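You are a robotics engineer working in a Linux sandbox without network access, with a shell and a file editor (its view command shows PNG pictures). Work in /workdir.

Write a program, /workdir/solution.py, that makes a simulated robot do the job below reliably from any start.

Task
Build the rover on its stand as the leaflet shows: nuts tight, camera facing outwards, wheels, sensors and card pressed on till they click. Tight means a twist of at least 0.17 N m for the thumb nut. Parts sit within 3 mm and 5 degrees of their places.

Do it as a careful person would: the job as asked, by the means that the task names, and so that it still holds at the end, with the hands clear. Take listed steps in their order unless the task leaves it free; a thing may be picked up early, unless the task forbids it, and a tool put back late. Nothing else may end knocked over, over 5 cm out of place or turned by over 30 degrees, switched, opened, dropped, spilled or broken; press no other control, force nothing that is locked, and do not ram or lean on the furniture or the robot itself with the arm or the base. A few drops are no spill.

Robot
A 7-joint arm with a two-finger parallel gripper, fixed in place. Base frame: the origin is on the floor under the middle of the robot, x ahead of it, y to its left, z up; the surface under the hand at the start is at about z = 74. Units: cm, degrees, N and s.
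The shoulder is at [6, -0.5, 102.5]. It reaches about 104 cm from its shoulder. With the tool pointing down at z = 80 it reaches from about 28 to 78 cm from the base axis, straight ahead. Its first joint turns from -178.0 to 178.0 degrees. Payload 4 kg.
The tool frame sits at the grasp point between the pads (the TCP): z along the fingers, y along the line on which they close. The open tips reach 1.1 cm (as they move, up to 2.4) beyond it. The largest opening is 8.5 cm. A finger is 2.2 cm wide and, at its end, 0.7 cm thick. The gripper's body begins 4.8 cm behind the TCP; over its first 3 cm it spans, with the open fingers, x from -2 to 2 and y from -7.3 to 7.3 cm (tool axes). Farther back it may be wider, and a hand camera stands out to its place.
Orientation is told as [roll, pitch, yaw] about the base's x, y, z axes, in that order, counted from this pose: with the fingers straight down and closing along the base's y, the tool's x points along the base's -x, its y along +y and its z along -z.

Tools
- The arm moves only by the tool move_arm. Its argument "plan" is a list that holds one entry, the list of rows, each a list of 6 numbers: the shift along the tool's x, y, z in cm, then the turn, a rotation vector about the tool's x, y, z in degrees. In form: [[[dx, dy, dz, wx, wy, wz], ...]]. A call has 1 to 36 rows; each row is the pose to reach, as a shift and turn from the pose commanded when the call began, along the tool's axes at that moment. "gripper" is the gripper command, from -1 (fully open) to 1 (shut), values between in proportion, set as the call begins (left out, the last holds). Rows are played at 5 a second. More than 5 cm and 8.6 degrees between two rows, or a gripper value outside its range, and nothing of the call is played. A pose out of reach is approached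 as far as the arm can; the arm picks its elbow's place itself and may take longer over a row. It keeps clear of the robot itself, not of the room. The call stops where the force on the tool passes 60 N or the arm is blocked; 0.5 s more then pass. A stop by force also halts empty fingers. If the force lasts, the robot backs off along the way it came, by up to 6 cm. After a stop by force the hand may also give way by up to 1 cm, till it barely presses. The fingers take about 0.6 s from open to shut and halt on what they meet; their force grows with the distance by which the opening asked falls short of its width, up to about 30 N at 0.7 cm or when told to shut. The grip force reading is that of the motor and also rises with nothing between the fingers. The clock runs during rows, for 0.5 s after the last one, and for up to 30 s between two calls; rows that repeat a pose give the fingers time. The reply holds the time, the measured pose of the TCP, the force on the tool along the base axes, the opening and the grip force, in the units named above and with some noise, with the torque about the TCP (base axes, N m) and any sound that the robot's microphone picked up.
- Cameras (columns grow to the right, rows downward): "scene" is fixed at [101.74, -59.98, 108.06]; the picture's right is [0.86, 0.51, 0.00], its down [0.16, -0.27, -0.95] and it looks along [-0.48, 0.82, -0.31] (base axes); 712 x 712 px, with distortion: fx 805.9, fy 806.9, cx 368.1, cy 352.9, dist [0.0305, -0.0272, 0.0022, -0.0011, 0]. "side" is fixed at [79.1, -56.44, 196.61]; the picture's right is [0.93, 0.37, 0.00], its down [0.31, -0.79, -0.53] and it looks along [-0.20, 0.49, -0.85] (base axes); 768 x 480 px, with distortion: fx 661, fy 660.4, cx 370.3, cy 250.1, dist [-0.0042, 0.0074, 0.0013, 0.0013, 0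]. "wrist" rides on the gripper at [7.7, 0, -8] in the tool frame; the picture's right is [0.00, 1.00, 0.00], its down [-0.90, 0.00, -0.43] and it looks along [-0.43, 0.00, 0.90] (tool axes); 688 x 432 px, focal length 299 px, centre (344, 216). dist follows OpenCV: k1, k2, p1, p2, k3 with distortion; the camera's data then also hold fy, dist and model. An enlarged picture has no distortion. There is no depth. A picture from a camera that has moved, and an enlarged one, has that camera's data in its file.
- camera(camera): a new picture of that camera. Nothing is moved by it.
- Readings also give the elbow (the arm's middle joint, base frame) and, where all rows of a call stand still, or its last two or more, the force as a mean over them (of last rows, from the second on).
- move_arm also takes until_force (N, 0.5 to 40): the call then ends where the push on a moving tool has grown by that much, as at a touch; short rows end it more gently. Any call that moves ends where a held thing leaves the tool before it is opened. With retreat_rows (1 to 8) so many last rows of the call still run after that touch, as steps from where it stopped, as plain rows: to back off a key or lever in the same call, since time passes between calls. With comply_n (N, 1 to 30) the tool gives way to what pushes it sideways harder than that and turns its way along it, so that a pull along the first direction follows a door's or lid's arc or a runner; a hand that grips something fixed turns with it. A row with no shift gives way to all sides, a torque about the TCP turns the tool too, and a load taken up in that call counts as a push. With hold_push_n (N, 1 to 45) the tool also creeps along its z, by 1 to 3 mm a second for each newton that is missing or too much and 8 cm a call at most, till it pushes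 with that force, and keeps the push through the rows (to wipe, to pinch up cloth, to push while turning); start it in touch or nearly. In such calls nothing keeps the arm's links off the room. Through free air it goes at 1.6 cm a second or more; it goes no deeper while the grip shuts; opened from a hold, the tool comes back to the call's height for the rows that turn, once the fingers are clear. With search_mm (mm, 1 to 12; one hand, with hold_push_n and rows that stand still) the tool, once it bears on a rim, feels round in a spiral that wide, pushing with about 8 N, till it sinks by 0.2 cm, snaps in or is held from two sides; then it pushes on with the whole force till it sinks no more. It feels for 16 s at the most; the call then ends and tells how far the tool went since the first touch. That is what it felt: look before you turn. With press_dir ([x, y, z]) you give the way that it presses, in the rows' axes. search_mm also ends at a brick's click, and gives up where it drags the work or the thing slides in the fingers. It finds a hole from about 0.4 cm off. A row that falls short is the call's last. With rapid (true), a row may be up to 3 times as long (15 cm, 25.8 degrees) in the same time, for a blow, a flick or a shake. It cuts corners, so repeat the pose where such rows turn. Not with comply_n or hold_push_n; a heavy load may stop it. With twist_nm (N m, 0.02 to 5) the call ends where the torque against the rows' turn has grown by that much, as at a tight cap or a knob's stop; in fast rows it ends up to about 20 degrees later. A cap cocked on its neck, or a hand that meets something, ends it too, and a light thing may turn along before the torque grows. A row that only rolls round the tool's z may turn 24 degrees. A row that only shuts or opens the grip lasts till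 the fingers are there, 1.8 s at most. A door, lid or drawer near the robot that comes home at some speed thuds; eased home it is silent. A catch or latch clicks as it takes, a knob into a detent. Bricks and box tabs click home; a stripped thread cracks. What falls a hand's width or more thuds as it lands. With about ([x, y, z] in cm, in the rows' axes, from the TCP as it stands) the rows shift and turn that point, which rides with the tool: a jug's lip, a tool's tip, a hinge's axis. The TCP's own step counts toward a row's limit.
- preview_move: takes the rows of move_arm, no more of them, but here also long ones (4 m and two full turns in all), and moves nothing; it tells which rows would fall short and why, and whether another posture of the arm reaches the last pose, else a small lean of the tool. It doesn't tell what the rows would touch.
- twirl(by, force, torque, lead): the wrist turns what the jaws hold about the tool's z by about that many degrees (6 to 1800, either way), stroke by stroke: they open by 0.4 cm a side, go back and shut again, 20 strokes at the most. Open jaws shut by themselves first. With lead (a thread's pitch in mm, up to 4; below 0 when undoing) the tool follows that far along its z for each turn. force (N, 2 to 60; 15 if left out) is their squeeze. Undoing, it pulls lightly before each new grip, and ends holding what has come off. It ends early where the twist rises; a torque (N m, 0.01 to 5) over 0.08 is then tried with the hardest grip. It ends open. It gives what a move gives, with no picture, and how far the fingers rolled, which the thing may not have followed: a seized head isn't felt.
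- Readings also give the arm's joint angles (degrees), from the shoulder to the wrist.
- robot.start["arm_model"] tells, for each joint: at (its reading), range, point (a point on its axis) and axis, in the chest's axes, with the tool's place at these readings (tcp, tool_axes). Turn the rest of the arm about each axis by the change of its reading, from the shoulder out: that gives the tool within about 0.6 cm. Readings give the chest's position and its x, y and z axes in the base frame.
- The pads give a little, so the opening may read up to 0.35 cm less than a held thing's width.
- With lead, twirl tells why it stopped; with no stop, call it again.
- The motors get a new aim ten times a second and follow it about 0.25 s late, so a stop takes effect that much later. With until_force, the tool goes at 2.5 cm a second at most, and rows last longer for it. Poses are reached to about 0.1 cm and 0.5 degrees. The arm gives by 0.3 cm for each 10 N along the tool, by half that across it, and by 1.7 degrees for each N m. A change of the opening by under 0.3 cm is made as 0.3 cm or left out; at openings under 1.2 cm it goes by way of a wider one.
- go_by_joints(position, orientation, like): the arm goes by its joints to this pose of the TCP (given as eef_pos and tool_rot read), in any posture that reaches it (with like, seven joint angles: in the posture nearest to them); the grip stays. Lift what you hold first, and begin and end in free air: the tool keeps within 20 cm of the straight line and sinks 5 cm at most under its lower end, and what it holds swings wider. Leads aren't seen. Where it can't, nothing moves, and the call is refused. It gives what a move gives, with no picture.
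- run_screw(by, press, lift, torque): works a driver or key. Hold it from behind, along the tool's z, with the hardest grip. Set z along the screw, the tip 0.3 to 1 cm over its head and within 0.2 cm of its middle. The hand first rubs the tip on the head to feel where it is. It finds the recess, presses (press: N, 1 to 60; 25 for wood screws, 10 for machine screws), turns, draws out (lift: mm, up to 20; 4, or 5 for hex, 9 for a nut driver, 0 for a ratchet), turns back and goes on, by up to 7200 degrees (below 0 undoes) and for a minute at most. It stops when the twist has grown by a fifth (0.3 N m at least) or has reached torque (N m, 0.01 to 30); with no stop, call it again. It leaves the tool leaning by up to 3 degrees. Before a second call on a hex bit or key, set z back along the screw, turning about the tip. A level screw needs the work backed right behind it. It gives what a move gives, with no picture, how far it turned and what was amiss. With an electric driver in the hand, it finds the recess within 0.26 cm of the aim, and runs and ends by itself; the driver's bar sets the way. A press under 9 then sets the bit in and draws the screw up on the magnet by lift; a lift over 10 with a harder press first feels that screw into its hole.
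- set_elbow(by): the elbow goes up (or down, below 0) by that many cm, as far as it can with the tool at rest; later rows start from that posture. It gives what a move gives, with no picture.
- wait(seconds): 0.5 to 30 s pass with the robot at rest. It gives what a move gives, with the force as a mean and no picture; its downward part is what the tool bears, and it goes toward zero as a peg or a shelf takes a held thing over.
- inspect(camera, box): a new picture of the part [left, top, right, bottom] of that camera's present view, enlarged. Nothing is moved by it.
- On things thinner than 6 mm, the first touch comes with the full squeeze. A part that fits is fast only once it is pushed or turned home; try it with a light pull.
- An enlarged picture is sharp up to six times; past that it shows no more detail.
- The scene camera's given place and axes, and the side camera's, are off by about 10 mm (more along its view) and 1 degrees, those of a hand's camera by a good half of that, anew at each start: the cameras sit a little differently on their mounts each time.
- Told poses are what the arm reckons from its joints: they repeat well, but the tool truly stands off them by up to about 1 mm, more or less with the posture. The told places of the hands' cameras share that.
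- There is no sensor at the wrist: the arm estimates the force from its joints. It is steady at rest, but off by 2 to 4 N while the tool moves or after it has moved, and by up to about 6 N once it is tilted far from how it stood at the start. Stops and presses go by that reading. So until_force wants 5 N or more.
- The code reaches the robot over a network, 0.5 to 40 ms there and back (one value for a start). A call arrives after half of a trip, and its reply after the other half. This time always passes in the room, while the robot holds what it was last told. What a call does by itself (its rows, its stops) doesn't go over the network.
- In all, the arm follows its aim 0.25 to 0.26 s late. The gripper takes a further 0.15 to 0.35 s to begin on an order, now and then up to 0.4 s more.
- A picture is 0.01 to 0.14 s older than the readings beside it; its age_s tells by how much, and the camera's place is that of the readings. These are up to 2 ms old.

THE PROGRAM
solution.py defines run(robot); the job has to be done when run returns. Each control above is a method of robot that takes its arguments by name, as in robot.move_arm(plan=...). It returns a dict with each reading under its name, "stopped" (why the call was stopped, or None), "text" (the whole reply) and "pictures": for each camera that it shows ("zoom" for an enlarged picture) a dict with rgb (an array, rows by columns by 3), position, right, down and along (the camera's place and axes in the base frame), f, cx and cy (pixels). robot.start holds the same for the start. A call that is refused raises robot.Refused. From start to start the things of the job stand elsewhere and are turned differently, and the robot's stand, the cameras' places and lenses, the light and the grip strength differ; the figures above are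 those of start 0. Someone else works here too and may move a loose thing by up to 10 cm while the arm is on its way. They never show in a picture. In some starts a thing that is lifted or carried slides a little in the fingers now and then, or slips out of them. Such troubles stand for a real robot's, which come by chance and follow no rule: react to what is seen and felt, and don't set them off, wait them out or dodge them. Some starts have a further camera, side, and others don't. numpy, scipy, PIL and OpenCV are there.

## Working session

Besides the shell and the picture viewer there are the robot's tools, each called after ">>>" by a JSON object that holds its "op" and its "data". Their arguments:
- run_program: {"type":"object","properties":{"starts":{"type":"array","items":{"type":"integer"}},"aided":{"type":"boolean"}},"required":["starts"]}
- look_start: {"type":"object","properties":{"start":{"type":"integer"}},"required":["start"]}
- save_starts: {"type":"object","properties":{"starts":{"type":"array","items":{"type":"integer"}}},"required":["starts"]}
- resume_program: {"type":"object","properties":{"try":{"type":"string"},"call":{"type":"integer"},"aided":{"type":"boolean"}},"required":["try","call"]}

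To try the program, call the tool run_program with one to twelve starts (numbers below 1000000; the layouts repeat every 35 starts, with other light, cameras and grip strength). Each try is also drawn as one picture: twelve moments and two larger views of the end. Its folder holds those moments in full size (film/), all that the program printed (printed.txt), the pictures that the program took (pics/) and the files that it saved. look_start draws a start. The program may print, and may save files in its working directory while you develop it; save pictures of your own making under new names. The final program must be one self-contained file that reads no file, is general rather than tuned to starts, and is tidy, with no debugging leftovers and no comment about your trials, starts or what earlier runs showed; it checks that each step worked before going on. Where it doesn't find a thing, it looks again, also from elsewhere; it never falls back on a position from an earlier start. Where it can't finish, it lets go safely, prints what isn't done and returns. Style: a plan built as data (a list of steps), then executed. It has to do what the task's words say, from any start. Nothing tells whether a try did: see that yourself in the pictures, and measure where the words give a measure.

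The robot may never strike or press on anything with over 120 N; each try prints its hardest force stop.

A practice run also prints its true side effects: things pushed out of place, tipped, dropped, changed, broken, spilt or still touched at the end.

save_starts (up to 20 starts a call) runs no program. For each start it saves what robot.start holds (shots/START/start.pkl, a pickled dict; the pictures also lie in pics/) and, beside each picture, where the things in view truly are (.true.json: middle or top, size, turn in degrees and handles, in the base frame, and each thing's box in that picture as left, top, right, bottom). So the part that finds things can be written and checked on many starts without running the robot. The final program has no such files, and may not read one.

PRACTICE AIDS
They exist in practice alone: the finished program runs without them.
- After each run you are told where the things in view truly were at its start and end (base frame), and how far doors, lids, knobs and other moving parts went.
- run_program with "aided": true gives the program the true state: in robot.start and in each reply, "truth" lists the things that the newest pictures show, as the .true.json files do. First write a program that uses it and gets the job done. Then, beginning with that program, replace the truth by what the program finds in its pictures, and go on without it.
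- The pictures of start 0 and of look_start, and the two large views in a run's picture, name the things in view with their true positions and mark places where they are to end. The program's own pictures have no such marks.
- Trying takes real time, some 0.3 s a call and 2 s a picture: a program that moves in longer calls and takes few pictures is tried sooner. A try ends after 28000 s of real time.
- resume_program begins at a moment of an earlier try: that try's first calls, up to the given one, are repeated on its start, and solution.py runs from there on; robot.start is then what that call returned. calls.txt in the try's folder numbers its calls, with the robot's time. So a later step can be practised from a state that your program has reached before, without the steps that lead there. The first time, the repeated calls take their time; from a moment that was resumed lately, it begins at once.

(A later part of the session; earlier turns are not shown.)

View /tmp/a.png

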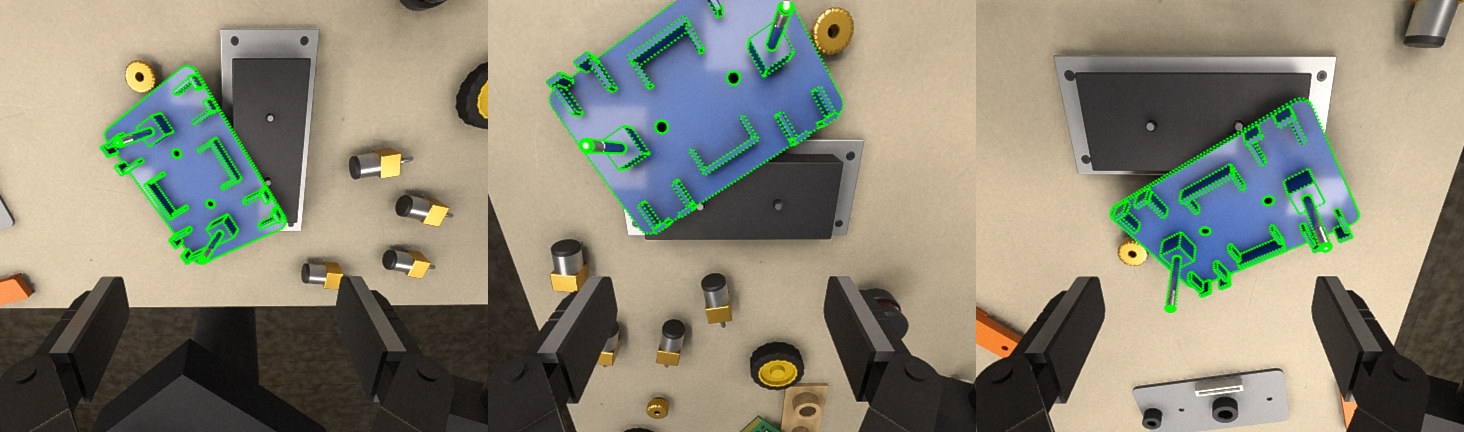

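```bash
cd /workdir && ls -la . src dev && wc -l src/*.py && cat src/10_geom.py src/20_models.py
```

```text
.:
total 116
drwxr-xr-x  9 agent agent  4096 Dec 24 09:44 .
drwxr-xr-x 22 root  root   4096 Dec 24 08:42 ..
drwxr-xr-x  2 agent agent  4096 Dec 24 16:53 __pycache__
drwxr-xr-x  2 agent agent  4096 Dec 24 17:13 dev
drwxr-xr-x  2 agent agent  4096 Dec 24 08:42 pics
drwxr-xr-x 44 agent agent  4096 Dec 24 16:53 runs
drwxr-xr-x 58 agent agent  4096 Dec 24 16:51 shots
-rw-r--r--  1 agent agent 78480 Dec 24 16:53 solution.py
drwxr-xr-x  2 agent agent  4096 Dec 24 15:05 src
drwxr-xr-x  3 agent agent  4096 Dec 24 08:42 start0

dev:
total 156
drwxr-xr-x 2 agent agent 4096 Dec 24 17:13 .
drwxr-xr-x 9 agent agent 4096 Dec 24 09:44 ..
-rw-r--r-- 1 agent agent 2413 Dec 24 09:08 base0.py
-rwxr-xr-x 1 agent agent  112 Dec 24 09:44 build.sh
-rw-r--r-- 1 agent agent 1510 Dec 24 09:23 c1.py
-rw-r--r-- 1 agent agent 1687 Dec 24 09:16 calib0.py
-rw-r--r-- 1 agent agent  586 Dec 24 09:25 d1.py
-rw-r--r-- 1 agent agent  521 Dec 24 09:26 d2.py
-rw-r--r-- 1 agent agent  986 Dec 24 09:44 d3.py
-rw-r--r-- 1 agent agent  625 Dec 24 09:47 d4.py
-rw-r--r-- 1 agent agent  477 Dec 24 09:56 d5.py
-rw-r--r-- 1 agent agent  878 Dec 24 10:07 d6.py
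-rw-r--r-- 1 agent agent  323 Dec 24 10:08 d7.py
-rw-r--r-- 1 agent agent 3417 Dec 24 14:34 df2.py
-rw-r--r-- 1 agent agent 3157 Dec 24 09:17 dimfit.py
-rw-r--r-- 1 agent agent  322 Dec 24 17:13 ed.py
-rw-r--r-- 1 agent agent  298 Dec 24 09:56 fm.py
-rw-r--r-- 1 agent agent 3105 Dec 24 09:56 lib.py
-rw-r--r-- 1 agent agent  569 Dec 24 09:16 m1.py
-rw-r--r-- 1 agent agent 2335 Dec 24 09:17 m2.py
-rw-r--r-- 1 agent agent 1494 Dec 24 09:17 m3.py
-rw-r--r-- 1 agent agent 3665 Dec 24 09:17 m4.py
-rw-r--r-- 1 agent agent  832 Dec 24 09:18 m5.py
-rw-r--r-- 1 agent agent  864 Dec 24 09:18 m6.py
-rw-r--r-- 1 agent agent  795 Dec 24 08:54 mont.py
-rwxr-xr-x 1 agent agent  377 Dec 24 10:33 mv.sh
-rw-r--r-- 1 agent agent  291 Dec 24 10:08 pm.py
-rw-r--r-- 1 agent agent  875 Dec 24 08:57 st1.py
-rw-r--r-- 1 agent agent  525 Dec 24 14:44 state.py
-rw-r--r-- 1 agent agent  736 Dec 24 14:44 t1.py
-rw-r--r-- 1 agent agent  950 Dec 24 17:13 t2.py
-rw-r--r-- 1 agent agent  766 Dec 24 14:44 tail_a.py
-rw-r--r-- 1 agent agent  295 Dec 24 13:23 tail_b.py
-rw-r--r-- 1 agent agent 4360 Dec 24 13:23 tail_log.py
-rw-r--r-- 1 agent agent  461 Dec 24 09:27 tail_survey.py
-rw-r--r-- 1 agent agent  202 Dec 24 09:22 v7.py
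-rw-r--r-- 1 agent agent  227 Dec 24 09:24 v8.py
-rw-r--r-- 1 agent agent  579 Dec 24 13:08 why.py

src:
total 108
drwxr-xr-x 2 agent agent  4096 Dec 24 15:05 .
drwxr-xr-x 9 agent agent  4096 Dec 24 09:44 ..
-rw-r--r-- 1 agent agent  8453 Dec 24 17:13 10_geom.py
-rw-r--r-- 1 agent agent 14874 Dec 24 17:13 20_models.py
-rw-r--r-- 1 agent agent 10837 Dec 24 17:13 30_vision.py
-rw-r--r-- 1 agent agent 12447 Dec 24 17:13 35_search.py
-rw-r--r-- 1 agent agent  7663 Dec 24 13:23 40_arm.py
-rw-r--r-- 1 agent agent  8349 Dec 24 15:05 50_bench.py
-rw-r--r-- 1 agent agent 10434 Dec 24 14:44 60_hand.py
-rw-r--r-- 1 agent agent  9727 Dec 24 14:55 70_steps.py
  206 src/10_geom.py
  321 src/20_models.py
  208 src/30_vision.py
  213 src/35_search.py
  151 src/40_arm.py
  159 src/50_bench.py
  203 src/60_hand.py
  195 src/70_steps.py
 1656 total
"""Builds the rover of the leaflet on its stand.

Parts are found by fitting solid models to pictures of the hand camera, which is
first calibrated against the stand. PLAN, at the end, lists the leaflet's steps.
Lengths are in cm and angles in degrees; a pose is a 4 x 4 matrix.
"""
import copy
import functools
import itertools
from dataclasses import dataclass, field

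import cv2
import numpy as np
from scipy.spatial.transform import Rotation

X, Y, Z = np.eye(3)


# ---------------------------------------------------------------- poses

def shift(x=0.0, y=0.0, z=0.0):
    pose = np.eye(4)
    pose[:3, 3] = x, y, z
    return pose


def turn(vector):
    """The turn by a rotation vector."""
    pose = np.eye(4)
    pose[:3, :3] = cv2.Rodrigues(np.radians(np.asarray(vector, float)))[0]
    return pose


def inverse(pose):
    back = np.eye(4)
    back[:3, :3] = pose[:3, :3].T
    back[:3, 3] = -pose[:3, 3] @ pose[:3, :3]
    return back


def carry(pose, points):
    """Points of the pose's frame, told in the outer frame."""
    return np.asarray(points) @ pose[:3, :3].T + pose[:3, 3]


def nudged(pose, step):
    """The pose shifted by step[:3] and turned on the spot by step[3:], in the outer axes."""
    moved = turn(step[3:]) @ pose
    moved[:3, 3] = pose[:3, 3] + step[:3]
    return moved


def step_between(first, second):
    """The step for which nudged(first, step) is second."""
    spin = Rotation.from_matrix(second[:3, :3] @ first[:3, :3].T).as_rotvec(degrees=True)
    return np.r_[second[:3, 3] - first[:3, 3], spin]


def apart(first, second):
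    """Distance and angle between two poses."""
    step = step_between(first, second)
    return norm(step[:3]), norm(step[3:])


def norm(vector):
    return float(np.linalg.norm(vector))


def unit(vectors):
    return vectors / (np.linalg.norm(vectors, axis=-1, keepdims=True) + 1e-12)


def heading(vector):
    return float(np.degrees(np.arctan2(vector[1], vector[0])))


def angle_between(first, second):
    return float(np.degrees(np.arccos(np.clip(unit(first) @ unit(second), -1, 1))))


def swing(first, second):
    """The rotation vector that takes one direction to another by the shortest way."""
    axis = np.cross(first, second)
    return (unit(axis) if norm(axis) > 1e-9 else X) * angle_between(first, second)


def wrapped(angle):
    return (angle + 180) % 360 - 180


# ---------------------------------------------------------------- solid models

def circle(radius, x=0.0, y=0.0):
    angles = np.linspace(0, 2 * np.pi, 48 if radius > 0.6 else 24, endpoint=False)
    return np.c_[x + radius * np.cos(angles), y + radius * np.sin(angles)]


def oblong(half_x, half_y, x=0.0, y=0.0, corner=0.0):
    signs = np.array([(1, 1), (-1, 1), (-1, -1), (1, -1)])
    middles = signs * (half_x - corner, half_y - corner) + (x, y)
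    if not corner:
        return middles
    angles = np.radians(np.arange(4)[:, None] * 90 + np.linspace(0, 90, 6))
    return (middles[:, None] + corner * np.stack([np.cos(angles), np.sin(angles)], -1)).reshape(-1, 2)


ALONG_X = turn(unit(np.ones(3)) * 120)  # outlines in (y, z), drawn out along x
ALONG_Y = turn(X * 90)  # outlines in (x, z), drawn out along -y


class Shape:
    """Convex pieces, with sample points on their edges and on their coloured faces."""

    def __init__(self, spacing):
        self.spacing = spacing
        self.edges = np.zeros((0, 14))  # point, tangent, two face normals, smooth, weight
        self.faces = np.zeros((0, 7))  # point, normal, colour
        self.planes = np.zeros((0, 4))  # normal, offset
        self.first_planes = []
        self.pieces = []  # the corners of each

    def _add_edges(self, starts, ends, normals, others, weight, contour=True):
        rows = []
        for start, end, normal, other in zip(starts, ends, normals, others):
            length = norm(end - start)
            count = max(1, round(length / self.spacing + 0.013))
            smooth = contour and normal @ other > 0.9
            share = weight * min(1.0, 2 * length / self.spacing)
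            rows += [np.r_[start + (end - start) * (k + 0.5) / count, (end - start) / length,
                           normal, other, smooth, share] for k in range(count)]
        if weight:
            self.edges = np.vstack([self.edges, rows])

    def _add_faces(self, polygons, normals, colour):
        triangles = [(p[0], p[k], p[k + 1], normal) for p, normal in zip(polygons, normals)
                     for k in range(1, len(p) - 1)]
        a, b, c, normal = np.array(triangles).transpose(1, 0, 2)
        areas = np.cumsum(np.linalg.norm(np.cross(b - a, c - a), axis=1) / 2)
        count = max(4, int(areas[-1] / (1.7 * self.spacing) ** 2))
        pick = np.searchsorted(areas, (np.arange(count) + 0.5) * areas[-1] / count)
        spread = (0.5 + np.arange(count)[:, None] * (0.754878, 0.569840)) % 1
        spread = np.where(spread.sum(1, keepdims=True) > 1, 1 - spread, spread)
        points = a[pick] + spread[:, :1] * (b - a)[pick] + spread[:, 1:] * (c - a)[pick]
        self.faces = np.vstack([self.faces, np.c_[points, normal[pick], np.full(count, colour)]])

    def prism(self, outline, low, high, colour, frame=np.eye(4), top=None, weights=(1, 1, 1)):
        """Adds a piece; weights tell how far its lower, side and upper edges are to be trusted."""
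        top = outline if top is None else top
        lower = carry(frame, np.c_[outline, np.full(len(outline), low)])
        upper = carry(frame, np.c_[top, np.full(len(top), high)])
        lower_next, upper_next = np.roll(lower, -1, 0), np.roll(upper, -1, 0)
        sides = unit(np.cross(lower_next - lower, upper - lower))
        sides *= np.sign(((lower - lower.mean(0)) * sides).sum(1))[:, None]
        up = np.tile(frame[:3, 2], (len(lower), 1))
        self._add_edges(lower, lower_next, sides, -up, weights[0])
        self._add_edges(lower, upper, sides, np.roll(sides, 1, 0), weights[1])
        self._add_edges(upper, upper_next, sides, up, weights[2])
        self._add_faces([lower, upper, *np.stack([lower, lower_next, upper_next, upper], 1)],
                        [-up[0], up[0], *sides], colour)
        kept = slice(None, None, 2 if len(lower) > 24 else 1)
        normals = np.vstack([sides[kept], -up[0], up[0]])
        anchors = np.vstack([lower[kept], lower[0], upper[0]])
        self.first_planes.append(len(self.planes))
        self.planes = np.vstack([self.planes, np.c_[normals, (normals * anchors).sum(1)]])
        self.pieces.append(np.vstack([lower[kept], upper[kept]]))
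        return self

    def mark(self, outline, level, frame=np.eye(4), facing=1, weight=1.0):
        """Adds the border of a hole or a patch on a flat face."""
        points = carry(frame, np.c_[outline, np.full(len(outline), level)])
        normals = np.tile(facing * frame[:3, 2], (len(points), 1))
        self._add_edges(points, np.roll(points, -1, 0), normals, normals, weight, contour=False)
        return self

    def corners(self):
        return np.vstack(self.pieces)

    def middle(self):
        return (self.corners.min(0) + self.corners.max(0)) / 2

    def radius(self):
        return float(np.linalg.norm(self.corners - self.middle, axis=1).max())

    def cloud(self):
        """Points spread over its surface."""
        points = np.vstack([self.corners, self.edges[:, :3], self.faces[:, :3]])
        return points[np.unique(np.round(points / 0.45), axis=0, return_index=True)[1]]

    def distance(self, points):
        """How far the points are outside, at the least; below zero inside."""
        heights = points @ self.planes[:, :3].T - self.planes[:, 3]
        return np.maximum.reduceat(heights, self.first_planes, axis=1).min(1)

    def hides(self, points, eye, margin=-0.03):
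        """Which points are out of the eye's sight, with the shape grown by the margin."""
        heights = (points @ self.planes[:, :3].T - self.planes[:, 3] - margin).astype(np.float32)
        rates = ((eye - points) @ self.planes[:, :3].T + 1e-9).astype(np.float32)
        crossings = -heights / rates
        enter = np.maximum.reduceat(np.where(rates < 0, crossings, 0), self.first_planes, axis=1)
        leave = np.minimum.reduceat(np.where(rates > 0, crossings, 1), self.first_planes, axis=1)
        return (np.maximum(enter, 0) < np.minimum(leave, 1)).any(1)


# ---------------------------------------------------------------- the kit

BLUE, RED, ORANGE, YELLOW, GREEN, DARK, PALE, STEEL, WOOD, TABLE = range(10)
BOTH = (-1, 1)
POST_X, POST_TOP = 5.2, 6.4  # the chassis' threaded posts
CAMERA_X, SLOT_Y = 8.6, -3.8  # the deck's small socket and its card slot
SPACER_HEIGHT = 1.82
SHADED_FOOT = (0.25, 1, 1)
PAD = 1.1  # half of a finger's width


def between(x0, x1, y0, y1):
    return oblong(abs(x1 - x0) / 2, abs(y1 - y0) / 2, (x0 + x1) / 2, (y0 + y1) / 2)


def spins(count):
    return [turn(Z * 360 * k / count) for k in range(count)]


def flips(height):
    return [np.eye(4), shift(z=height) @ turn(X * 180)]


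def stand_shape():
    shape = Shape(0.25).prism(oblong(9.1, 3.97), 0, 0.6, STEEL, weights=(0.1, 1, 1))
    shape.prism(oblong(6.965, 2.97), 0.6, 2.98, STEEL, weights=SHADED_FOOT)
    for end in BOTH:
        shape.prism(circle(0.345, end * 2.7), 2.98, 3.45, STEEL, weights=SHADED_FOOT)
        shape.mark(circle(0.23, end * 2.7), 3.61, weight=3)
        for side in BOTH:
            shape.mark(circle(0.337, end * 8.31, side * 2.8), 0.64)
    return shape


def leaflet_shape():
    board = np.array([(0, 0), (0.3, 0), (14.3, 27.4), (14, 27.5)])
    shape = Shape(0.8).prism(board, -21.1, 21.1, PALE, ALONG_Y)
    for panel in ((0.9, 9.7, -20.2, 20.2), (9.7, 18.5, -20.2, 0), (0.9, 18.5, 10.1, 20.2)):
        shape.mark(between(*panel), 0.02, turn(Y * -63.02), weight=0.5)
    return shape


def rest_shape():
    shape = Shape(0.22).prism(between(-6.72, 6.72, -2.39, 2.39), 0, 0.47, WOOD, weights=SHADED_FOOT)
    for x, outer, inner in ((-4.33, 1.49, 0.94), (1.68, 1.09, 0.6)):
        shape.prism(circle(outer, x), 0.47, 1.77, WOOD, weights=SHADED_FOOT).mark(circle(inner, x), 1.77)
    return shape.prism(oblong(0.5, 2, 5.6), 0.47, 1.58, WOOD, weights=SHADED_FOOT)


def chassis_shape():
    shape = Shape(0.25).prism(oblong(7.8, 5.4, corner=0.8), 0, 0.4, BLUE, weights=SHADED_FOOT)
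    for end in BOTH:
        x = end * POST_X
        shape.mark(circle(0.39, end * 2.7), 0.4, weight=2)
        shape.prism(oblong(0.89, 0.94, x), 0.4, 1.98, BLUE)
        shape.prism(circle(0.3, x), 1.98, POST_TOP - 0.1, STEEL).mark(circle(0.2, x), POST_TOP, weight=3)
        shape.prism(between(-1.98, 1.98, end * 3.68, end * 3.99), 0.4, 1.58, BLUE)
        for side in BOTH:
            shape.prism(between(end * 1.72, end * 1.99, side * 2.23, side * 3.68), 0.4, 1.17, BLUE)
            for wall in BOTH:
                shape.prism(between(x + wall * 1.16, x + wall * 1.49, side * 3.31, side * 5.08), 0.4, 1.35, BLUE)
                shape.prism(between(x + wall * 0.5, x + wall * 1.49, side * 5.08, side * 5.39), 0.4, 1.68, BLUE)
    return shape


def deck_shape():
    shape = Shape(0.22).prism(oblong(8.6, 4.6, 1.4, corner=0.8), 0, 0.4, PALE, weights=SHADED_FOOT)
    for end in BOTH:
        shape.mark(circle(0.35, end * POST_X), 0.4, weight=2)
    for x, outer, inner in ((0, 1.48, 0.92), (CAMERA_X, 1.08, 0.62)):
        shape.prism(circle(outer, x), 0.4, 1.6, DARK).mark(circle(inner, x), 1.6)
    return shape.prism(oblong(2.58, 0.45, 0, SLOT_Y), 0.4, 1.3, PALE).mark(oblong(2.26, 0.2, 0, SLOT_Y), 1.3)


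def battery_shape():
    shape = Shape(0.15).prism(oblong(3.555, 1.62, corner=0.2), 0.15, 2.1, RED, weights=SHADED_FOOT)
    for end in BOTH:
        shape.prism(oblong(0.13, 1.625, end * 2.41), 0.01, 2.2, STEEL)
    return shape


def motor_shape():
    shape = Shape(0.1).prism(oblong(0.88, 1.08), 0.04, 2.14, YELLOW)
    for radius, start, end, colour in ((1.1, -3.06, -2.72, DARK), (1.1, -2.72, -0.88, STEEL),
                                       (0.4, 0.88, 1.44, STEEL), (0.25, 1.44, 2.44, STEEL)):
        shape.prism(circle(radius, 0, 1.11), start, end, colour, ALONG_X, weights=(0.7, 1, 0.7))
    return shape


def clamp_shape():
    shape = Shape(0.15).prism(oblong(4.8, 1.45, corner=0.3), 0.44, 1.235, ORANGE)
    shape.mark(circle(0.335), 1.25, weight=2).mark(circle(0.4), 0.43, facing=-1)
    for end, side in itertools.product(BOTH, BOTH):
        shape.prism(between(end * 3.32, end * 4.8, side * 1.17, side * 1.43), 0, 0.44, ORANGE, weights=(0.5, 1, 0))
    return shape


def spacer_shape():
    shape = Shape(0.08).prism(circle(0.91), 0.05, 1.77, PALE)
    for face in flips(SPACER_HEIGHT):
        shape.mark(circle(0.878), 1.83, face).mark(circle(0.397), 1.83, face).mark(circle(0.337), 1.76, face)
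    return shape


def nut_shape():
    shape = Shape(0.08).prism(circle(0.89), 0, 0.53, YELLOW, weights=(0.5, 0.5, 0.5))
    shape.prism(circle(1.225), 0.53, 1.29, YELLOW)
    return shape.mark(circle(0.33), 1.29, weight=2).mark(circle(0.33), 0, facing=-1, weight=2)


def camera_shape():
    shape = Shape(0.1).prism(oblong(0.895, 1.79, corner=0.25), 1.3, 3.13, PALE)
    return shape.prism(circle(0.48), 0, 1.3, DARK).prism(circle(0.74, 0, 2.21), 0.895, 1.41, DARK, ALONG_X)


def lidar_shape():
    shape = Shape(0.12)
    for radius, low, high in ((0.79, 0, 1.08), (2.2, 1.08, 2.37), (2.01, 3.37, 3.88)):
        shape.prism(circle(radius), low, high, DARK)
    shape.mark(circle(2.1), 2.38).prism(circle(1.91), 2.37, 3.37, DARK, weights=(1, 1, 0))
    return shape.prism(circle(2.01), 3.88, 4.08, DARK, top=circle(1.82), weights=(0, 0, 1))


def card_shape():
    """It lies on one of its two shields, with the contacts towards x."""
    shape = Shape(0.1).prism(oblong(2.1, 2.2), 0.43, 0.65, GREEN)
    shield = between(-1.8, 0.3, -1.5, 1.5)
    shape.prism(shield, 0.65, 1.07, STEEL, weights=(0.3, 0.3, 1)).prism(shield, 0, 0.43, STEEL, weights=(1, 0.3, 0.3))
    for level, facing in ((0.65, 1), (0.43, -1)):
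        for y in np.linspace(-1.8, 1.8, 10):
            shape.mark(oblong(0.31, 0.13, 1.7, y), level, facing=facing, weight=0.3)
        for y in (-1.2, 0, 1.2):
            shape.mark(oblong(0.23, 0.31, 0.63, y), level + 0.04 * facing, facing=facing, weight=0.3)
    contacts = [(1.7, y, 0.54 + 0.11 * side, 0, 0, side, YELLOW) for y in np.linspace(-1.8, 1.8, 10) for side in BOTH]
    shape.faces = np.vstack([shape.faces[shape.faces[:, 0] < 1.3], contacts])
    return shape


def wheel_shape():
    """Its bore is in the underside."""
    shape = Shape(0.15).prism(circle(2.8), 0.2, 1.6, DARK)
    shape.prism(circle(1.99), 0.02, 1.78, YELLOW, weights=(1.5, 0, 1.5))
    return shape.mark(circle(1.8), 1.76).mark(circle(0.66), 1.81).mark(circle(0.33), 0, facing=-1)


def rover_shape():
    """About the room that the finished rover takes, in the stand's frame."""
    return Shape(0.4).prism(oblong(8, 6.6), 3, 6.5, BLUE).prism(oblong(10, 4.6), 8.2, 11, PALE)


def tip_reach(opening):
    """How far the finger tips stand beyond the TCP: they swing on links."""
    return float(np.sqrt(5.715 ** 2 - (opening / 2 - 0.55) ** 2) - 3.275)


def with_wrist(shape):
    """Adds the hand's camera and the wrist, in the tool's frame."""
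    shape.prism(between(-5.6, 9.9, -1.8, 1.8), -13, -7.4, DARK).prism(between(0, 7.9, -5, 5), -16.5, -13, DARK)
    return shape.prism(circle(4)[::4], -13, -9, DARK).prism(circle(5)[::4], -36, -13, DARK)


@functools.cache
def hand_shape(opening, whole=True):
    """The hand in the tool's frame; if not whole, only what stands in its own camera's sight."""
    shape, inner, tip = Shape(4), opening / 2, tip_reach(opening)
    links = np.array([(inner, tip - 3.8), (inner + 1.4, tip - 3.8), (inner + 3.1, tip - 4.7),
                      (6.1 + 0.3 * inner, -6), (6.1 + 0.17 * inner, -9.5), (-0.1, -9.5)])
    for side in (np.eye(4), turn(Z * 180)):
        shape.prism(between(-PAD, PAD, inner, inner + 0.75), tip - 3.8, tip, DARK, side)
        shape.prism(between(-1.4, 1.4, inner + 0.3, inner + 3.1), tip - 4.9, tip - 0.55, DARK, side,
                    top=between(-0.8, 0.8, inner + 0.3, inner + 1.33))
        shape.prism(links, -2, 2, DARK, side @ ALONG_X)
    shape.prism(oblong(3.8, 4), -9, -6.5, DARK, top=oblong(2, 4))
    return with_wrist(shape) if whole else shape


WRIST = with_wrist(Shape(4))


@dataclass
class Grip:
    tool: np.ndarray  # the tool's pose in the part's frame
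    width: float
    head_on: bool = False  # whether the hand comes along its fingers, not from above

    def way_out(self, pose):
        tool = pose @ self.tool
        return -tool[:3, 2] if self.head_on else unit(Z - tool[2, 1] * tool[:3, 1])


def grips(point, closing, width, down=-Z, leans=(0, 15, 30, 45)):
    """Grips on the line through the point, leaning about the closing axis, with the pads reaching down to it."""
    upright, found = np.eye(4), []
    upright[:3] = np.c_[np.cross(closing, down), closing, down, point]
    for lean, flip in itertools.product(sorted({side * lean for lean in leans for side in BOTH}), spins(2)):
        pivot = PAD * (np.cos(np.radians(lean)) + abs(np.sin(np.radians(lean))))
        tool = upright @ shift(z=-pivot) @ turn(Y * lean) @ shift(z=PAD - tip_reach(width)) @ flip
        found.append(Grip(tool, width))
    return found


@dataclass(eq=False)
class Kind:
    name: str
    shape: Shape
    colour: int  # the colour to look for first
    count: int = 1
    symmetries: list = field(default_factory=lambda: spins(1))
    ups: tuple = (Z,)  # its directions that may point up when it rests; the usual one first
    grips: list = field(default_factory=list)
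    pinches: list = field(default_factory=list)  # (point, closing axis, width) of all places where it can be held

    def alike(self, pose):
        """The poses in which it looks the same."""
        return [pose @ symmetry for symmetry in self.symmetries]

    def resting(self, up):
        """Its pose on a level surface, with its middle over the origin."""
        pose = turn(swing(up, Z))
        return shift(*-carry(pose, self.shape.middle)[:2], -carry(pose, self.shape.corners)[:, 2].min()) @ pose

    def directions_like(self, directions):
        return np.vstack([np.array(directions) @ symmetry[:3, :3] for symmetry in self.symmetries])

    def aspects(self):
        """Directions, some 20 degrees apart, from which it looks different."""
        chosen = [Z]
        for direction in unit(np.array([at for at in itertools.product(range(-6, 7), repeat=3) if any(at)])):
            if (self.directions_like(chosen) @ direction).max() < 0.94:
                chosen.append(direction)
        return chosen

    def makeshifts(self):
        """Grips from all sides, the deepest first, that are good for putting it down somewhere else."""
        ups = self.directions_like(self.ups)
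        found = [Grip(shift(*point) @ turn(swing(Y, closing)) @ turn(Y * angle)
                      @ shift(aside, 0, depth - tip_reach(width)) @ flip, width, head_on=True)
                 for depth, aside, (point, closing, width), angle, flip
                 in itertools.product((0.8, 0.25), (0, -0.75, 0.75), self.pinches, range(0, 360, 15), spins(2))]
        return [grip for grip in found if (ups @ grip.tool[:3, 2]).min() < -0.49]


STEEP = (0, 30, 45, 55)
STAND = Kind("stand", stand_shape(), STEEL, 1, spins(2))
LEAFLET = Kind("leaflet", leaflet_shape(), PALE)
REST = Kind("wooden rest", rest_shape(), WOOD)
ROVER = Kind("rover", rover_shape(), BLUE)
CHASSIS = Kind(
    "chassis", chassis_shape(), BLUE, 1, spins(2), (Z,), grips((0, 0, 0.6), Y, 8.0, leans=(0, 15)),
    [((0, 0, 1.3), Y, 8.0), ((POST_X, 0, 1.5), X, 1.8), ((POST_X, 0, 1.5), Y, 1.9)])
DECK = Kind(
    "deck", deck_shape(), PALE, 1, spins(1), (Z,),
    [grip for yaw in (-50, 0, 50, 90) for grip in grips((0, 0, 0.55), turn(Z * yaw)[:3, 1], 2.96)],
    [((x, 0, 1.35), spin[:3, 0], width) for x, width in ((0, 2.96), (CAMERA_X, 2.16)) for spin in spins(12)[:6]])
BATTERY = Kind(
    "battery", battery_shape(), RED, 1, [a @ b for a in spins(2) for b in flips(2.2)], (Z, Y, X),
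    grips((0, 0, 1.35), X, 7.2) + grips((0, 0, 1.1), Y, 3.3) + grips((0, -0.8, 1.1), X, 7.2, -Y, STEEP)
    + grips((0.5, 0, 1.1), Y, 3.3, -X, STEEP),
    [((0, 0, 1.1), Y, 3.3), ((0, 0, 1.1), X, 7.2), ((0, 0.7, 1.1), Z, 2.0), ((2.5, 0, 1.1), Y, 3.3)])
MOTOR = Kind(
    "motor", motor_shape(), YELLOW, 4, [shift(z=1.1) @ turn(X * 90 * k) @ shift(z=-1.1) for k in range(4)], (Z, X),
    grips((-0.3, 0, 1.15), Y, 2.2) + grips((-0.9, 0, 1.6), Y, 2.2, -X),
    [((0, 0, 1.3), Y, 2.2), ((-0.3, 0, 1.1), X, 5.5)]
    + [((-2.2, 0, 1.1), turn(X * roll)[:3, 1], 2.2) for roll in (0, 30, 60)])
CLAMP = Kind(
    "clamp", clamp_shape(), ORANGE, 2, spins(2), (Z, -Z, Y, X),
    grips((0, 0, 0.25), Y, 2.9) + grips((0, 0, 1.05), Y, 2.9, Z) + grips((0, 0.2, 0.8), Z, 0.8, -Y)
    + grips((3.4, 0, 0.25), Y, 2.9, leans=(45,)) + grips((3.4, 0, 1.05), Y, 2.9, Z, leans=(45,)),
    [((x, 0, 0.95), Y, 2.9) for x in (0, 2, 3.6)] + [((2.2, 0.6, 0.84), Z, 0.8), ((2.2, -0.6, 0.84), Z, 0.8)])
SPACER = Kind(
    "spacer", spacer_shape(), PALE, 2, [a @ b for a in spins(24) for b in flips(SPACER_HEIGHT)], (Z, X),
    grips((0, 0, 0.45), Y, 1.8) + grips((-0.72, 0, 1.45), Y, 1.8, -X, STEEP),
    [((0, 0, 1.1), Y, 1.8), ((0, 0, 0.91), Z, 1.8)])
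NUT = Kind(
    "thumb nut", nut_shape(), YELLOW, 2, spins(24), (Z, -Z, X),
    grips((0, 0, 0.3), Y, 2.5) + grips((0, 0, 1.1), Y, 2.5, Z, STEEP) + grips((-1, 0, 1), Y, 2.5, -X, STEEP),
    [((0, 0, 0.9), Y, 2.5), ((0, 0, 0.65), Z, 1.3)])
CAMERA = Kind(
    "camera", camera_shape(), PALE, 1, spins(1), (Z, X, -X, Y, -Y, -Z),
    grips((0, 0, 1.55), Y, 3.6) + grips((0, 0, 2.9), Y, 3.6, Z, STEEP)
    + [grip for side in BOTH for grip in grips((-0.7 * side, 0, 2.2), Y, 3.6, -side * X, STEEP)
       + grips((0, -0.8 * side, 2.2), X, 1.8, side * Y, STEEP)],
    [((0, 0, 2.3), Y, 3.6), ((0.25, 0, 2.3), X, 2.3)])
LIDAR = Kind(
    "lidar", lidar_shape(), DARK, 1, spins(24), (Z, unit(X - 0.12 * Z), -Z),
    grips((0, 0, 1.2), Y, 4.4) + grips((-1.2, 0, 2.1), Y, 4.4, -X, STEEP) + grips((0, 0, 3), Y, 4.4, Z, STEEP),
    [((0, 0, 1.9), Y, 4.4)])
CARD = Kind(
    "card", card_shape(), GREEN, 1, flips(1.08), (Z,), grips((-0.9, 0, 0.12), Y, 4.4, leans=STEEP),
    [((x, 0, 0.54), Y, 4.4) for x in (0, -1.3, 1.3)] + [((0, y, 0.54), X, 4.2) for y in (0, 1.3)])
WHEEL = Kind(
    "wheel", wheel_shape(), YELLOW, 4, spins(24), (Z, -Z, X),
    grips((0, 0, 0.2), Y, 5.6, leans=STEEP) + grips((0, 0, 1.6), Y, 5.6, Z, STEEP)
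    + grips((-1.3, 0, 1.6), Y, 5.6, -X, STEEP),
    [((0, 0, 0.9), Y, 5.6), ((1.6, 0, 0.9), Z, 1.8)])
KINDS = [STAND, CHASSIS, DECK, CLAMP, BATTERY, WHEEL, REST, CARD, MOTOR, LIDAR, NUT, CAMERA, SPACER]


@dataclass(eq=False)
class Thing:
    kind: Kind
    pose: np.ndarray
    fitted: bool = False

    @property
    def shape(self):
        return self.kind.shape

    @property
    def middle(self):
        return carry(self.pose, self.shape.middle)

    @property
    def cloud(self):
        return carry(self.pose, self.shape.cloud)

    def distance(self, points):
        return self.shape.distance(carry(inverse(self.pose), points))
```

```bash
cd /workdir && cat src/40_arm.py src/50_bench.py
```

```text
# ---------------------------------------------------------------- the arm

POINTING_DOWN = np.diag([-1.0, 1.0, -1.0, 1.0])
FULL_OPENING = 8.5


class Trouble(Exception):
    """Something did not go as planned; it may be tried again."""


def lean_of(pose):
    """The rotation vector that takes a tool from straight down to the pose's direction."""
    return unit(np.cross(-Z, pose[:3, 2])) * angle_between(-Z, pose[:3, 2])


class Arm:
    """Moves the tool to poses of the base frame, and takes the hand camera's pictures."""

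    def __init__(self, robot):
        self.robot, self.reply = robot, robot.start
        joints = np.array(robot.start["arm_model"]["point"])
        self.shoulder = np.r_[joints[0, :2], joints[1, 2]] + robot.start["chest position"]
        self.upper_arm, self.forearm = norm(joints[3] - joints[1]), norm(joints[5] - joints[3])
        self.hand = norm(joints[5] - robot.start["arm_model"]["tcp"])
        self.whole_picture = robot.start["pictures"]["wrist"]
        self.mount, self.cast = TOLD_MOUNT, None
        self.bias = np.zeros(3)  # the tool's place as the pictures tell it, less its reading
        self.aim = self.pose
        self.twist = self.polar(self.pose)[3]
        self.clicks = 0

    @property
    def pose(self):
        pose = shift(*(self.reply["eef_pos"] + self.bias))
        pose[:3, :3] = Rotation.from_euler("xyz", self.reply["tool_rot"], degrees=True).as_matrix()
        return pose @ POINTING_DOWN

    @property
    def opening(self):
        return self.reply["grip_width"]

    def polar(self, pose):
        """Radius, bearing and height about the shoulder, the wrist's twist, and the tool's lean."""
        out, lean = pose[:3, 3] - self.shoulder, lean_of(pose)
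        bearing = heading(out)
        twist = wrapped(heading((turn(-lean) @ pose)[:3, 0]) - bearing)
        return np.r_[norm(out[:2]), bearing, pose[2, 3], twist, carry(turn(-Z * bearing), lean)[:2]]

    def from_polar(self, radius, bearing, height, twist=0.0, lean_left=0.0, lean_in=0.0):
        return (shift(*self.shoulder[:2], height) @ turn(Z * bearing) @ shift(radius)
                @ turn((lean_left, lean_in, 0)) @ turn(Z * (twist + 180)) @ POINTING_DOWN)

    def slack(self, pose):
        """About how many cm the pose lies inside what the arm reaches with its elbow up."""
        wrist = pose[:3, 3] - self.hand * pose[:3, 2] - self.shoulder
        span = norm(wrist)
        slack = min(self.upper_arm + self.forearm - 0.8 - span, span - 27)
        if slack < 0:
            return slack
        along = (span ** 2 + self.upper_arm ** 2 - self.forearm ** 2) / (2 * span)
        upward = unit(Z - wrist * wrist[2] / span ** 2)
        elbow = along * wrist / span + np.sqrt(self.upper_arm ** 2 - along ** 2) * upward
        return min(slack, (110 - angle_between(wrist - elbow, pose[:3, 2])) / 3)

    def call(self, control, aim=None, **arguments):
        """Runs a control of the robot and keeps track of the pose that it is told to hold."""
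        try:
            self.reply = getattr(self.robot, control)(**arguments)
        except self.robot.Refused as refusal:
            raise Trouble(f"{control} was refused: {refusal}") from refusal
        self.aim = self.pose if aim is None or self.reply["stopped"] else aim
        distance, angle = apart(self.pose, self.aim)
        if (distance > 0.2 or angle > 1) and norm(self.reply["contact_force"]) < 8:
            self.aim = self.pose
        self.twist += wrapped(self.polar(self.aim)[3] - self.twist)
        self.clicks += any(sound in str(self.reply.get("heard")) for sound in ("snap", "click"))
        return self.reply

    def follow(self, poses, opening=None, **options):
        """Plays the poses as rows; tells whether the last one was reached."""
        if opening is not None:
            options["gripper"] = float(np.clip(1 - 2 * opening / FULL_OPENING, -1, 1))
        for first in range(0, len(poses), 20):
            chunk, back = poses[first:first + 20], inverse(self.aim)
            rows = [step_between(np.eye(4), back @ pose).tolist() for pose in chunk]
            self.call("move_arm", chunk[-1], plan=[rows], **options)
            distance, angle = apart(self.pose, chunk[-1])
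            if self.reply["stopped"] or distance > 0.8 or angle > 3:
                return False
        return True

    def line(self, goal, pace=3.0, settle=0, **options):
        """Goes straight to the goal, by at most pace cm a row."""
        step = step_between(self.aim, goal)
        count = int(max(norm(step[:3]) / pace, norm(step[3:]) / 7)) + 1
        return self.follow([nudged(self.aim, step * min(1, (k + 1) / count)) for k in range(count + settle)], **options)

    def trim(self, goal, within, way=np.zeros(3)):
        """Takes out the little by which the tool stands off the goal; along the way it doesn't matter."""
        for _ in range(4):
            error = step_between(self.pose, goal)
            if norm(error[:3] - way * (way @ error[:3])) < within and norm(error[3:]) < 0.5:
                break
            self.follow([nudged(self.aim, 0.6 * error)] * 2)
        if apart(self.pose, goal)[0] < 0.2:
            self.aim = goal

    def arc(self, start, goal):
        """Poses on a way round the shoulder that keeps the wrist's twist within its range."""
        first, last = self.polar(start), self.polar(goal)
        first[3] = self.twist + wrapped(first[3] - self.twist)
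        if abs(last[3]) > 165 and abs(first[3] - last[3]) > 300:
            last[3] -= 360 * np.sign(last[3])
        fine = [self.from_polar(*values) for values in np.linspace(first, last, 21)]
        count = int(20 * np.max([np.divide(apart(*pair), (4, 7.5)) for pair in zip(fine, fine[1:])])) + 1
        return [self.from_polar(*values) for values in np.linspace(first, last, count + 1)[1:]]

    def unwind(self, goal):
        """Goes to the goal by the joints, into the posture with the elbow upright."""
        _, bearing, _, twist, *_ = self.polar(goal)
        angles = Rotation.from_matrix((goal @ POINTING_DOWN)[:3, :3]).as_euler("xyz", degrees=True)
        self.call("go_by_joints", goal, position=(goal[:3, 3] - self.bias).tolist(), orientation=angles.tolist(),
                  like=[bearing, 15, 0, 90, 0, 60, twist])
        self.twist = self.polar(self.aim)[3]

    def grip(self, opening):
        self.follow([self.aim] * 3, opening)

    def look(self, points=None, margin=1.0):
        """A picture, enlarged to the given points and a margin round them."""
        if points is None:
            picture = self.robot.camera(camera="wrist")["pictures"]["wrist"]
        else:
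            whole = self.whole_picture
            size = np.array(whole["rgb"].shape[1::-1])
            seen = carry(inverse(self.pose @ self.mount), points)
            depths = np.maximum(seen[:, 2:], 4)
            low, high = ((whole["f"] * (seen[:, :2] + side * margin) / depths + (whole["cx"], whole["cy"]))
                         .clip(0, size) for side in BOTH)
            low, high = low.min(0), high.max(0)
            half = size / 2 * np.clip(((high - low) / size).max(), 0.2, 1)
            middle = ((low + high) / 2).clip(half, size - half)
            box = np.r_[middle - half, middle + half].round().astype(int).tolist()
            picture = self.robot.inspect(camera="wrist", box=box)["pictures"]["zoom"]
        view = View(picture, self.mount, self.cast)
        drift = view.tool[:3, 3] - self.pose[:3, 3]
        self.bias, self.aim = self.bias + drift, shift(*drift) @ self.aim
        view.screens.append((hand_shape(round(self.opening, 1), whole=False), view.tool))
        return view


# ---------------------------------------------------------------- the bench

def gap(shape, pose, cloud, most=2.0):
    """The least distance from the posed shape to the cloud's points."""
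    points = carry(inverse(pose), cloud)
    points = points[((points > shape.corners.min(0) - most) & (points < shape.corners.max(0) + most)).all(1)]
    return min(most, shape.distance(points).min()) if len(points) else most


def lowest(shape, pose):
    return float(carry(pose, shape.corners)[:, 2].min())


class Bench:
    """Knows what stands where, and moves the hand about without touching it."""

    def __init__(self, arm):
        self.arm, self.level, self.table = arm, 74.0, None
        self.things = []
        self.held, self.in_hand = None, None  # the thing in the fingers, and its pose in the tool's frame

    def all(self, kind):
        return [thing for thing in self.things if thing.kind is kind]

    def missing(self):
        return [kind for kind in KINDS if kind.grips and len(self.all(kind)) < kind.count]

    def others(self, *left_out):
        return [thing for thing in self.things if thing is not self.held and thing not in left_out]

    def cloud(self, *left_out):
        return np.vstack([np.zeros((0, 3))] + [thing.cloud for thing in self.others(*left_out)])

    def on_table(self, points):
        """Which points are over the table, and neither at the leaflet's foot nor behind it."""
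        inside = self.table.distance(points * (1, 1, 0)) < -0.7
        for leaflet in self.all(LEAFLET):
            back, aside, _ = carry(inverse(leaflet.pose), points).T
            inside &= (back < -0.7) | (abs(aside) > 21.8)
        return inside

    # ---- moving about

    def is_free(self, tool, cloud, margin):
        bodies = [(hand_shape(round(self.arm.opening, 1)), tool)]
        bodies += [(self.held.shape, tool @ self.in_hand)] if self.held else []
        return all(min(lowest(*body) - self.level, gap(*body, cloud, margin + 1)) > margin for body in bodies)

    def travel(self, goal, margin=1.2):
        """Goes up, across and down to the goal, no higher than is needed."""
        arm, cloud = self.arm, self.cloud()
        for rise, sink in sorted(itertools.product((0, 1.5, 3, 5, 7, 10, 13, 17, 22, 30), repeat=2), key=sum):
            way = [shift(z=rise) @ arm.aim]
            way += arm.arc(way[0], shift(z=sink) @ goal)
            halves = [nudged(a, step_between(a, b) / 2) for a, b in zip(way, way[1:])]
            if all(arm.slack(pose) > -0.7 and self.is_free(pose, cloud, margin) for pose in way[::-1] + halves):
                break
        else:
            raise Trouble("there is no free way")
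        if not ((not rise or arm.line(way[0])) and arm.follow(way[1:] + way[-1:])
                and (not sink or arm.line(goal, 1.5, settle=1))):
            raise Trouble(f"the arm did not arrive: {arm.reply['stopped']}")

    def viewpoint(self, spot, distance, twist=0):
        """A pose from which the hand camera has a clear sight of the spot."""
        arm, cloud = self.arm, self.cloud()
        screens = [thing for thing in self.others() if thing.distance(spot[None])[0] > 0.5]
        choices = itertools.product((0, 3, 6, 10, 15), (0, -15, 15, -30, -45, -55), (0, 90, -90, 180))
        for more, lean, turned in sorted(choices, key=lambda choice: np.abs(choice) @ (1 / 3, 1 / 15, 1 / 50)):
            tool = arm.from_polar(0, heading(spot - arm.shoulder), 0, twist + turned, 0, lean)
            tool[:3, 3] = spot - tool[:3, :3] @ (5.8 - 0.24 * (distance + more), 0, distance + more)
            sight = np.array([spot, (tool @ arm.mount)[:3, 3]])
            if arm.slack(tool) > 1 and self.is_free(tool, cloud, 2) and not any(
                    thing.shape.hides(*np.split(carry(inverse(thing.pose), sight), 2))[0] for thing in screens):
                return tool
        raise Trouble("there is no place to look from")

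    def look(self, points=None, margin=1.0, at=()):
        """A picture for measuring the things in at; all others may stand in their way."""
        view = self.arm.look(points, margin)
        if self.held:
            self.held.pose = view.tool @ self.in_hand
        if at:
            view.screens += [(thing.shape, thing.pose) for thing in self.things if thing not in at and shown(view, thing)]
        return view

    # ---- finding things

    def find_table(self):
        """Looks from high up, first the way that the arm points and then towards the table's middle."""
        arm, views, bearing = self.arm, [], self.arm.polar(self.arm.pose)[1]
        for _ in range(4):
            arm.unwind(arm.from_polar(42, bearing, self.level + 44, 0, 0, -38))
            arm.cast = None
            arm.grip(FULL_OPENING)
            views.append(arm.look())
            self.table, arm.cast = table_in(views, self.level), views[-1].cast
            bearing, before = heading(self.table.middle - arm.shoulder) if self.table else bearing + 50, bearing
            if abs(bearing - before) < 8:
                return views[-1]
        raise Trouble("the table was not found")

    def add_from(self, views, kinds, any_way_up=False, least=0.25):
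        for kind in kinds:
            missing = kind.count - len(self.all(kind))
            if missing:
                ups = kind.ups if any_way_up or kind in (LIDAR, CAMERA) else kind.ups[:1]
                self.things += search(views, kind, missing, self.level, self.others(), self.on_table, ups, least)

    def calibrate(self):
        """Finds the camera's true mount, and the stand's exact pose, from views all round the stand."""
        arm, stand, matches = self.arm, self.all(STAND)[0], []
        top = carry(stand.pose, (0, 0, 3))
        for twist, lean in ((0, 0), (-90, 0), (-90, 40), (-170, 0), (90, 0), (90, -40)):
            tool = arm.from_polar(0, heading(top - arm.shoulder), 0, twist, lean)
            tool[:3, 3] = top - tool[:3, :3] @ (1.5, 0, 13 if lean else 9)
            self.travel(tool)
            view = self.look(stand.cloud, 1.5)
            poses = [fit([view], stand.shape, guess.pose, FREE, (1, 0.6, 0.4, 0.2, 0.1)) for z in range(-2, 3)
                     for guess in matches_near(view, STAND, Z, stand.middle, self.level + z, most=1)]
            scores = [edge_score(view, stand.shape, pose) for pose in poses]
            if scores and max(scores) > 0.45:
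                matches.append(EdgeMatch(view, stand.shape, poses[int(np.argmax(scores))], 0.08))
        if len(matches) < 5:
            raise Trouble("the stand could not be measured")
        values = adjust(matches, lambda at: [inverse(match.view.tool @ nudged(TOLD_MOUNT, at[:6]))
                                             @ nudged(stand.pose, at[6:]) for match in matches],
                        np.zeros(12), (1, 1, 1, 1, 1, 1, 3, 3, 1, 0.05, 0.05, 9), np.geomspace(3, 0.04, 12))
        arm.mount, stand.pose = nudged(TOLD_MOUNT, values[:6]), nudged(stand.pose, values[6:])
        self.level, stand.fitted = stand.pose[2, 3], True

    def fan(self, offset=0):
        """Pictures of all the table that is within reach."""
        arm, views = self.arm, []
        ahead = heading(self.table.middle - arm.shoulder) + offset
        for radius, aside, lean in ((57, -15, -33), (57, -46, -33), (42, -40, -8), (42, 0, -8), (42, 40, -8),
                                    (57, 46, -33), (57, 15, -33)):
            self.travel(arm.from_polar(radius, ahead + aside, self.level + 35, 0, 0, lean))
            views.append(self.look(carry(arm.pose, [(14, 0, 30), (-18, 0, 30)]), 0))
        return views

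    def survey(self):
        view = self.find_table()
        self.things = find_leaflet(view, self.level, self.on_table)
        self.add_from([view], [STAND])
        if not self.all(STAND):
            self.add_from(self.fan(), [STAND])
        if not self.all(STAND):
            raise Trouble("the stand was not found")
        self.calibrate()
        view.mount, self.things = self.arm.mount, self.all(STAND)
        self.things += find_leaflet(view, self.level, self.on_table)
        for offset, least in ((0, 0.3), (12, 0.3), (-12, 0.22)):
            views = self.fan(offset)
            self.table = table_in([view, *views], self.level)
            self.add_from(views, KINDS, offset != 0, least)
            if not self.missing():
                return
```

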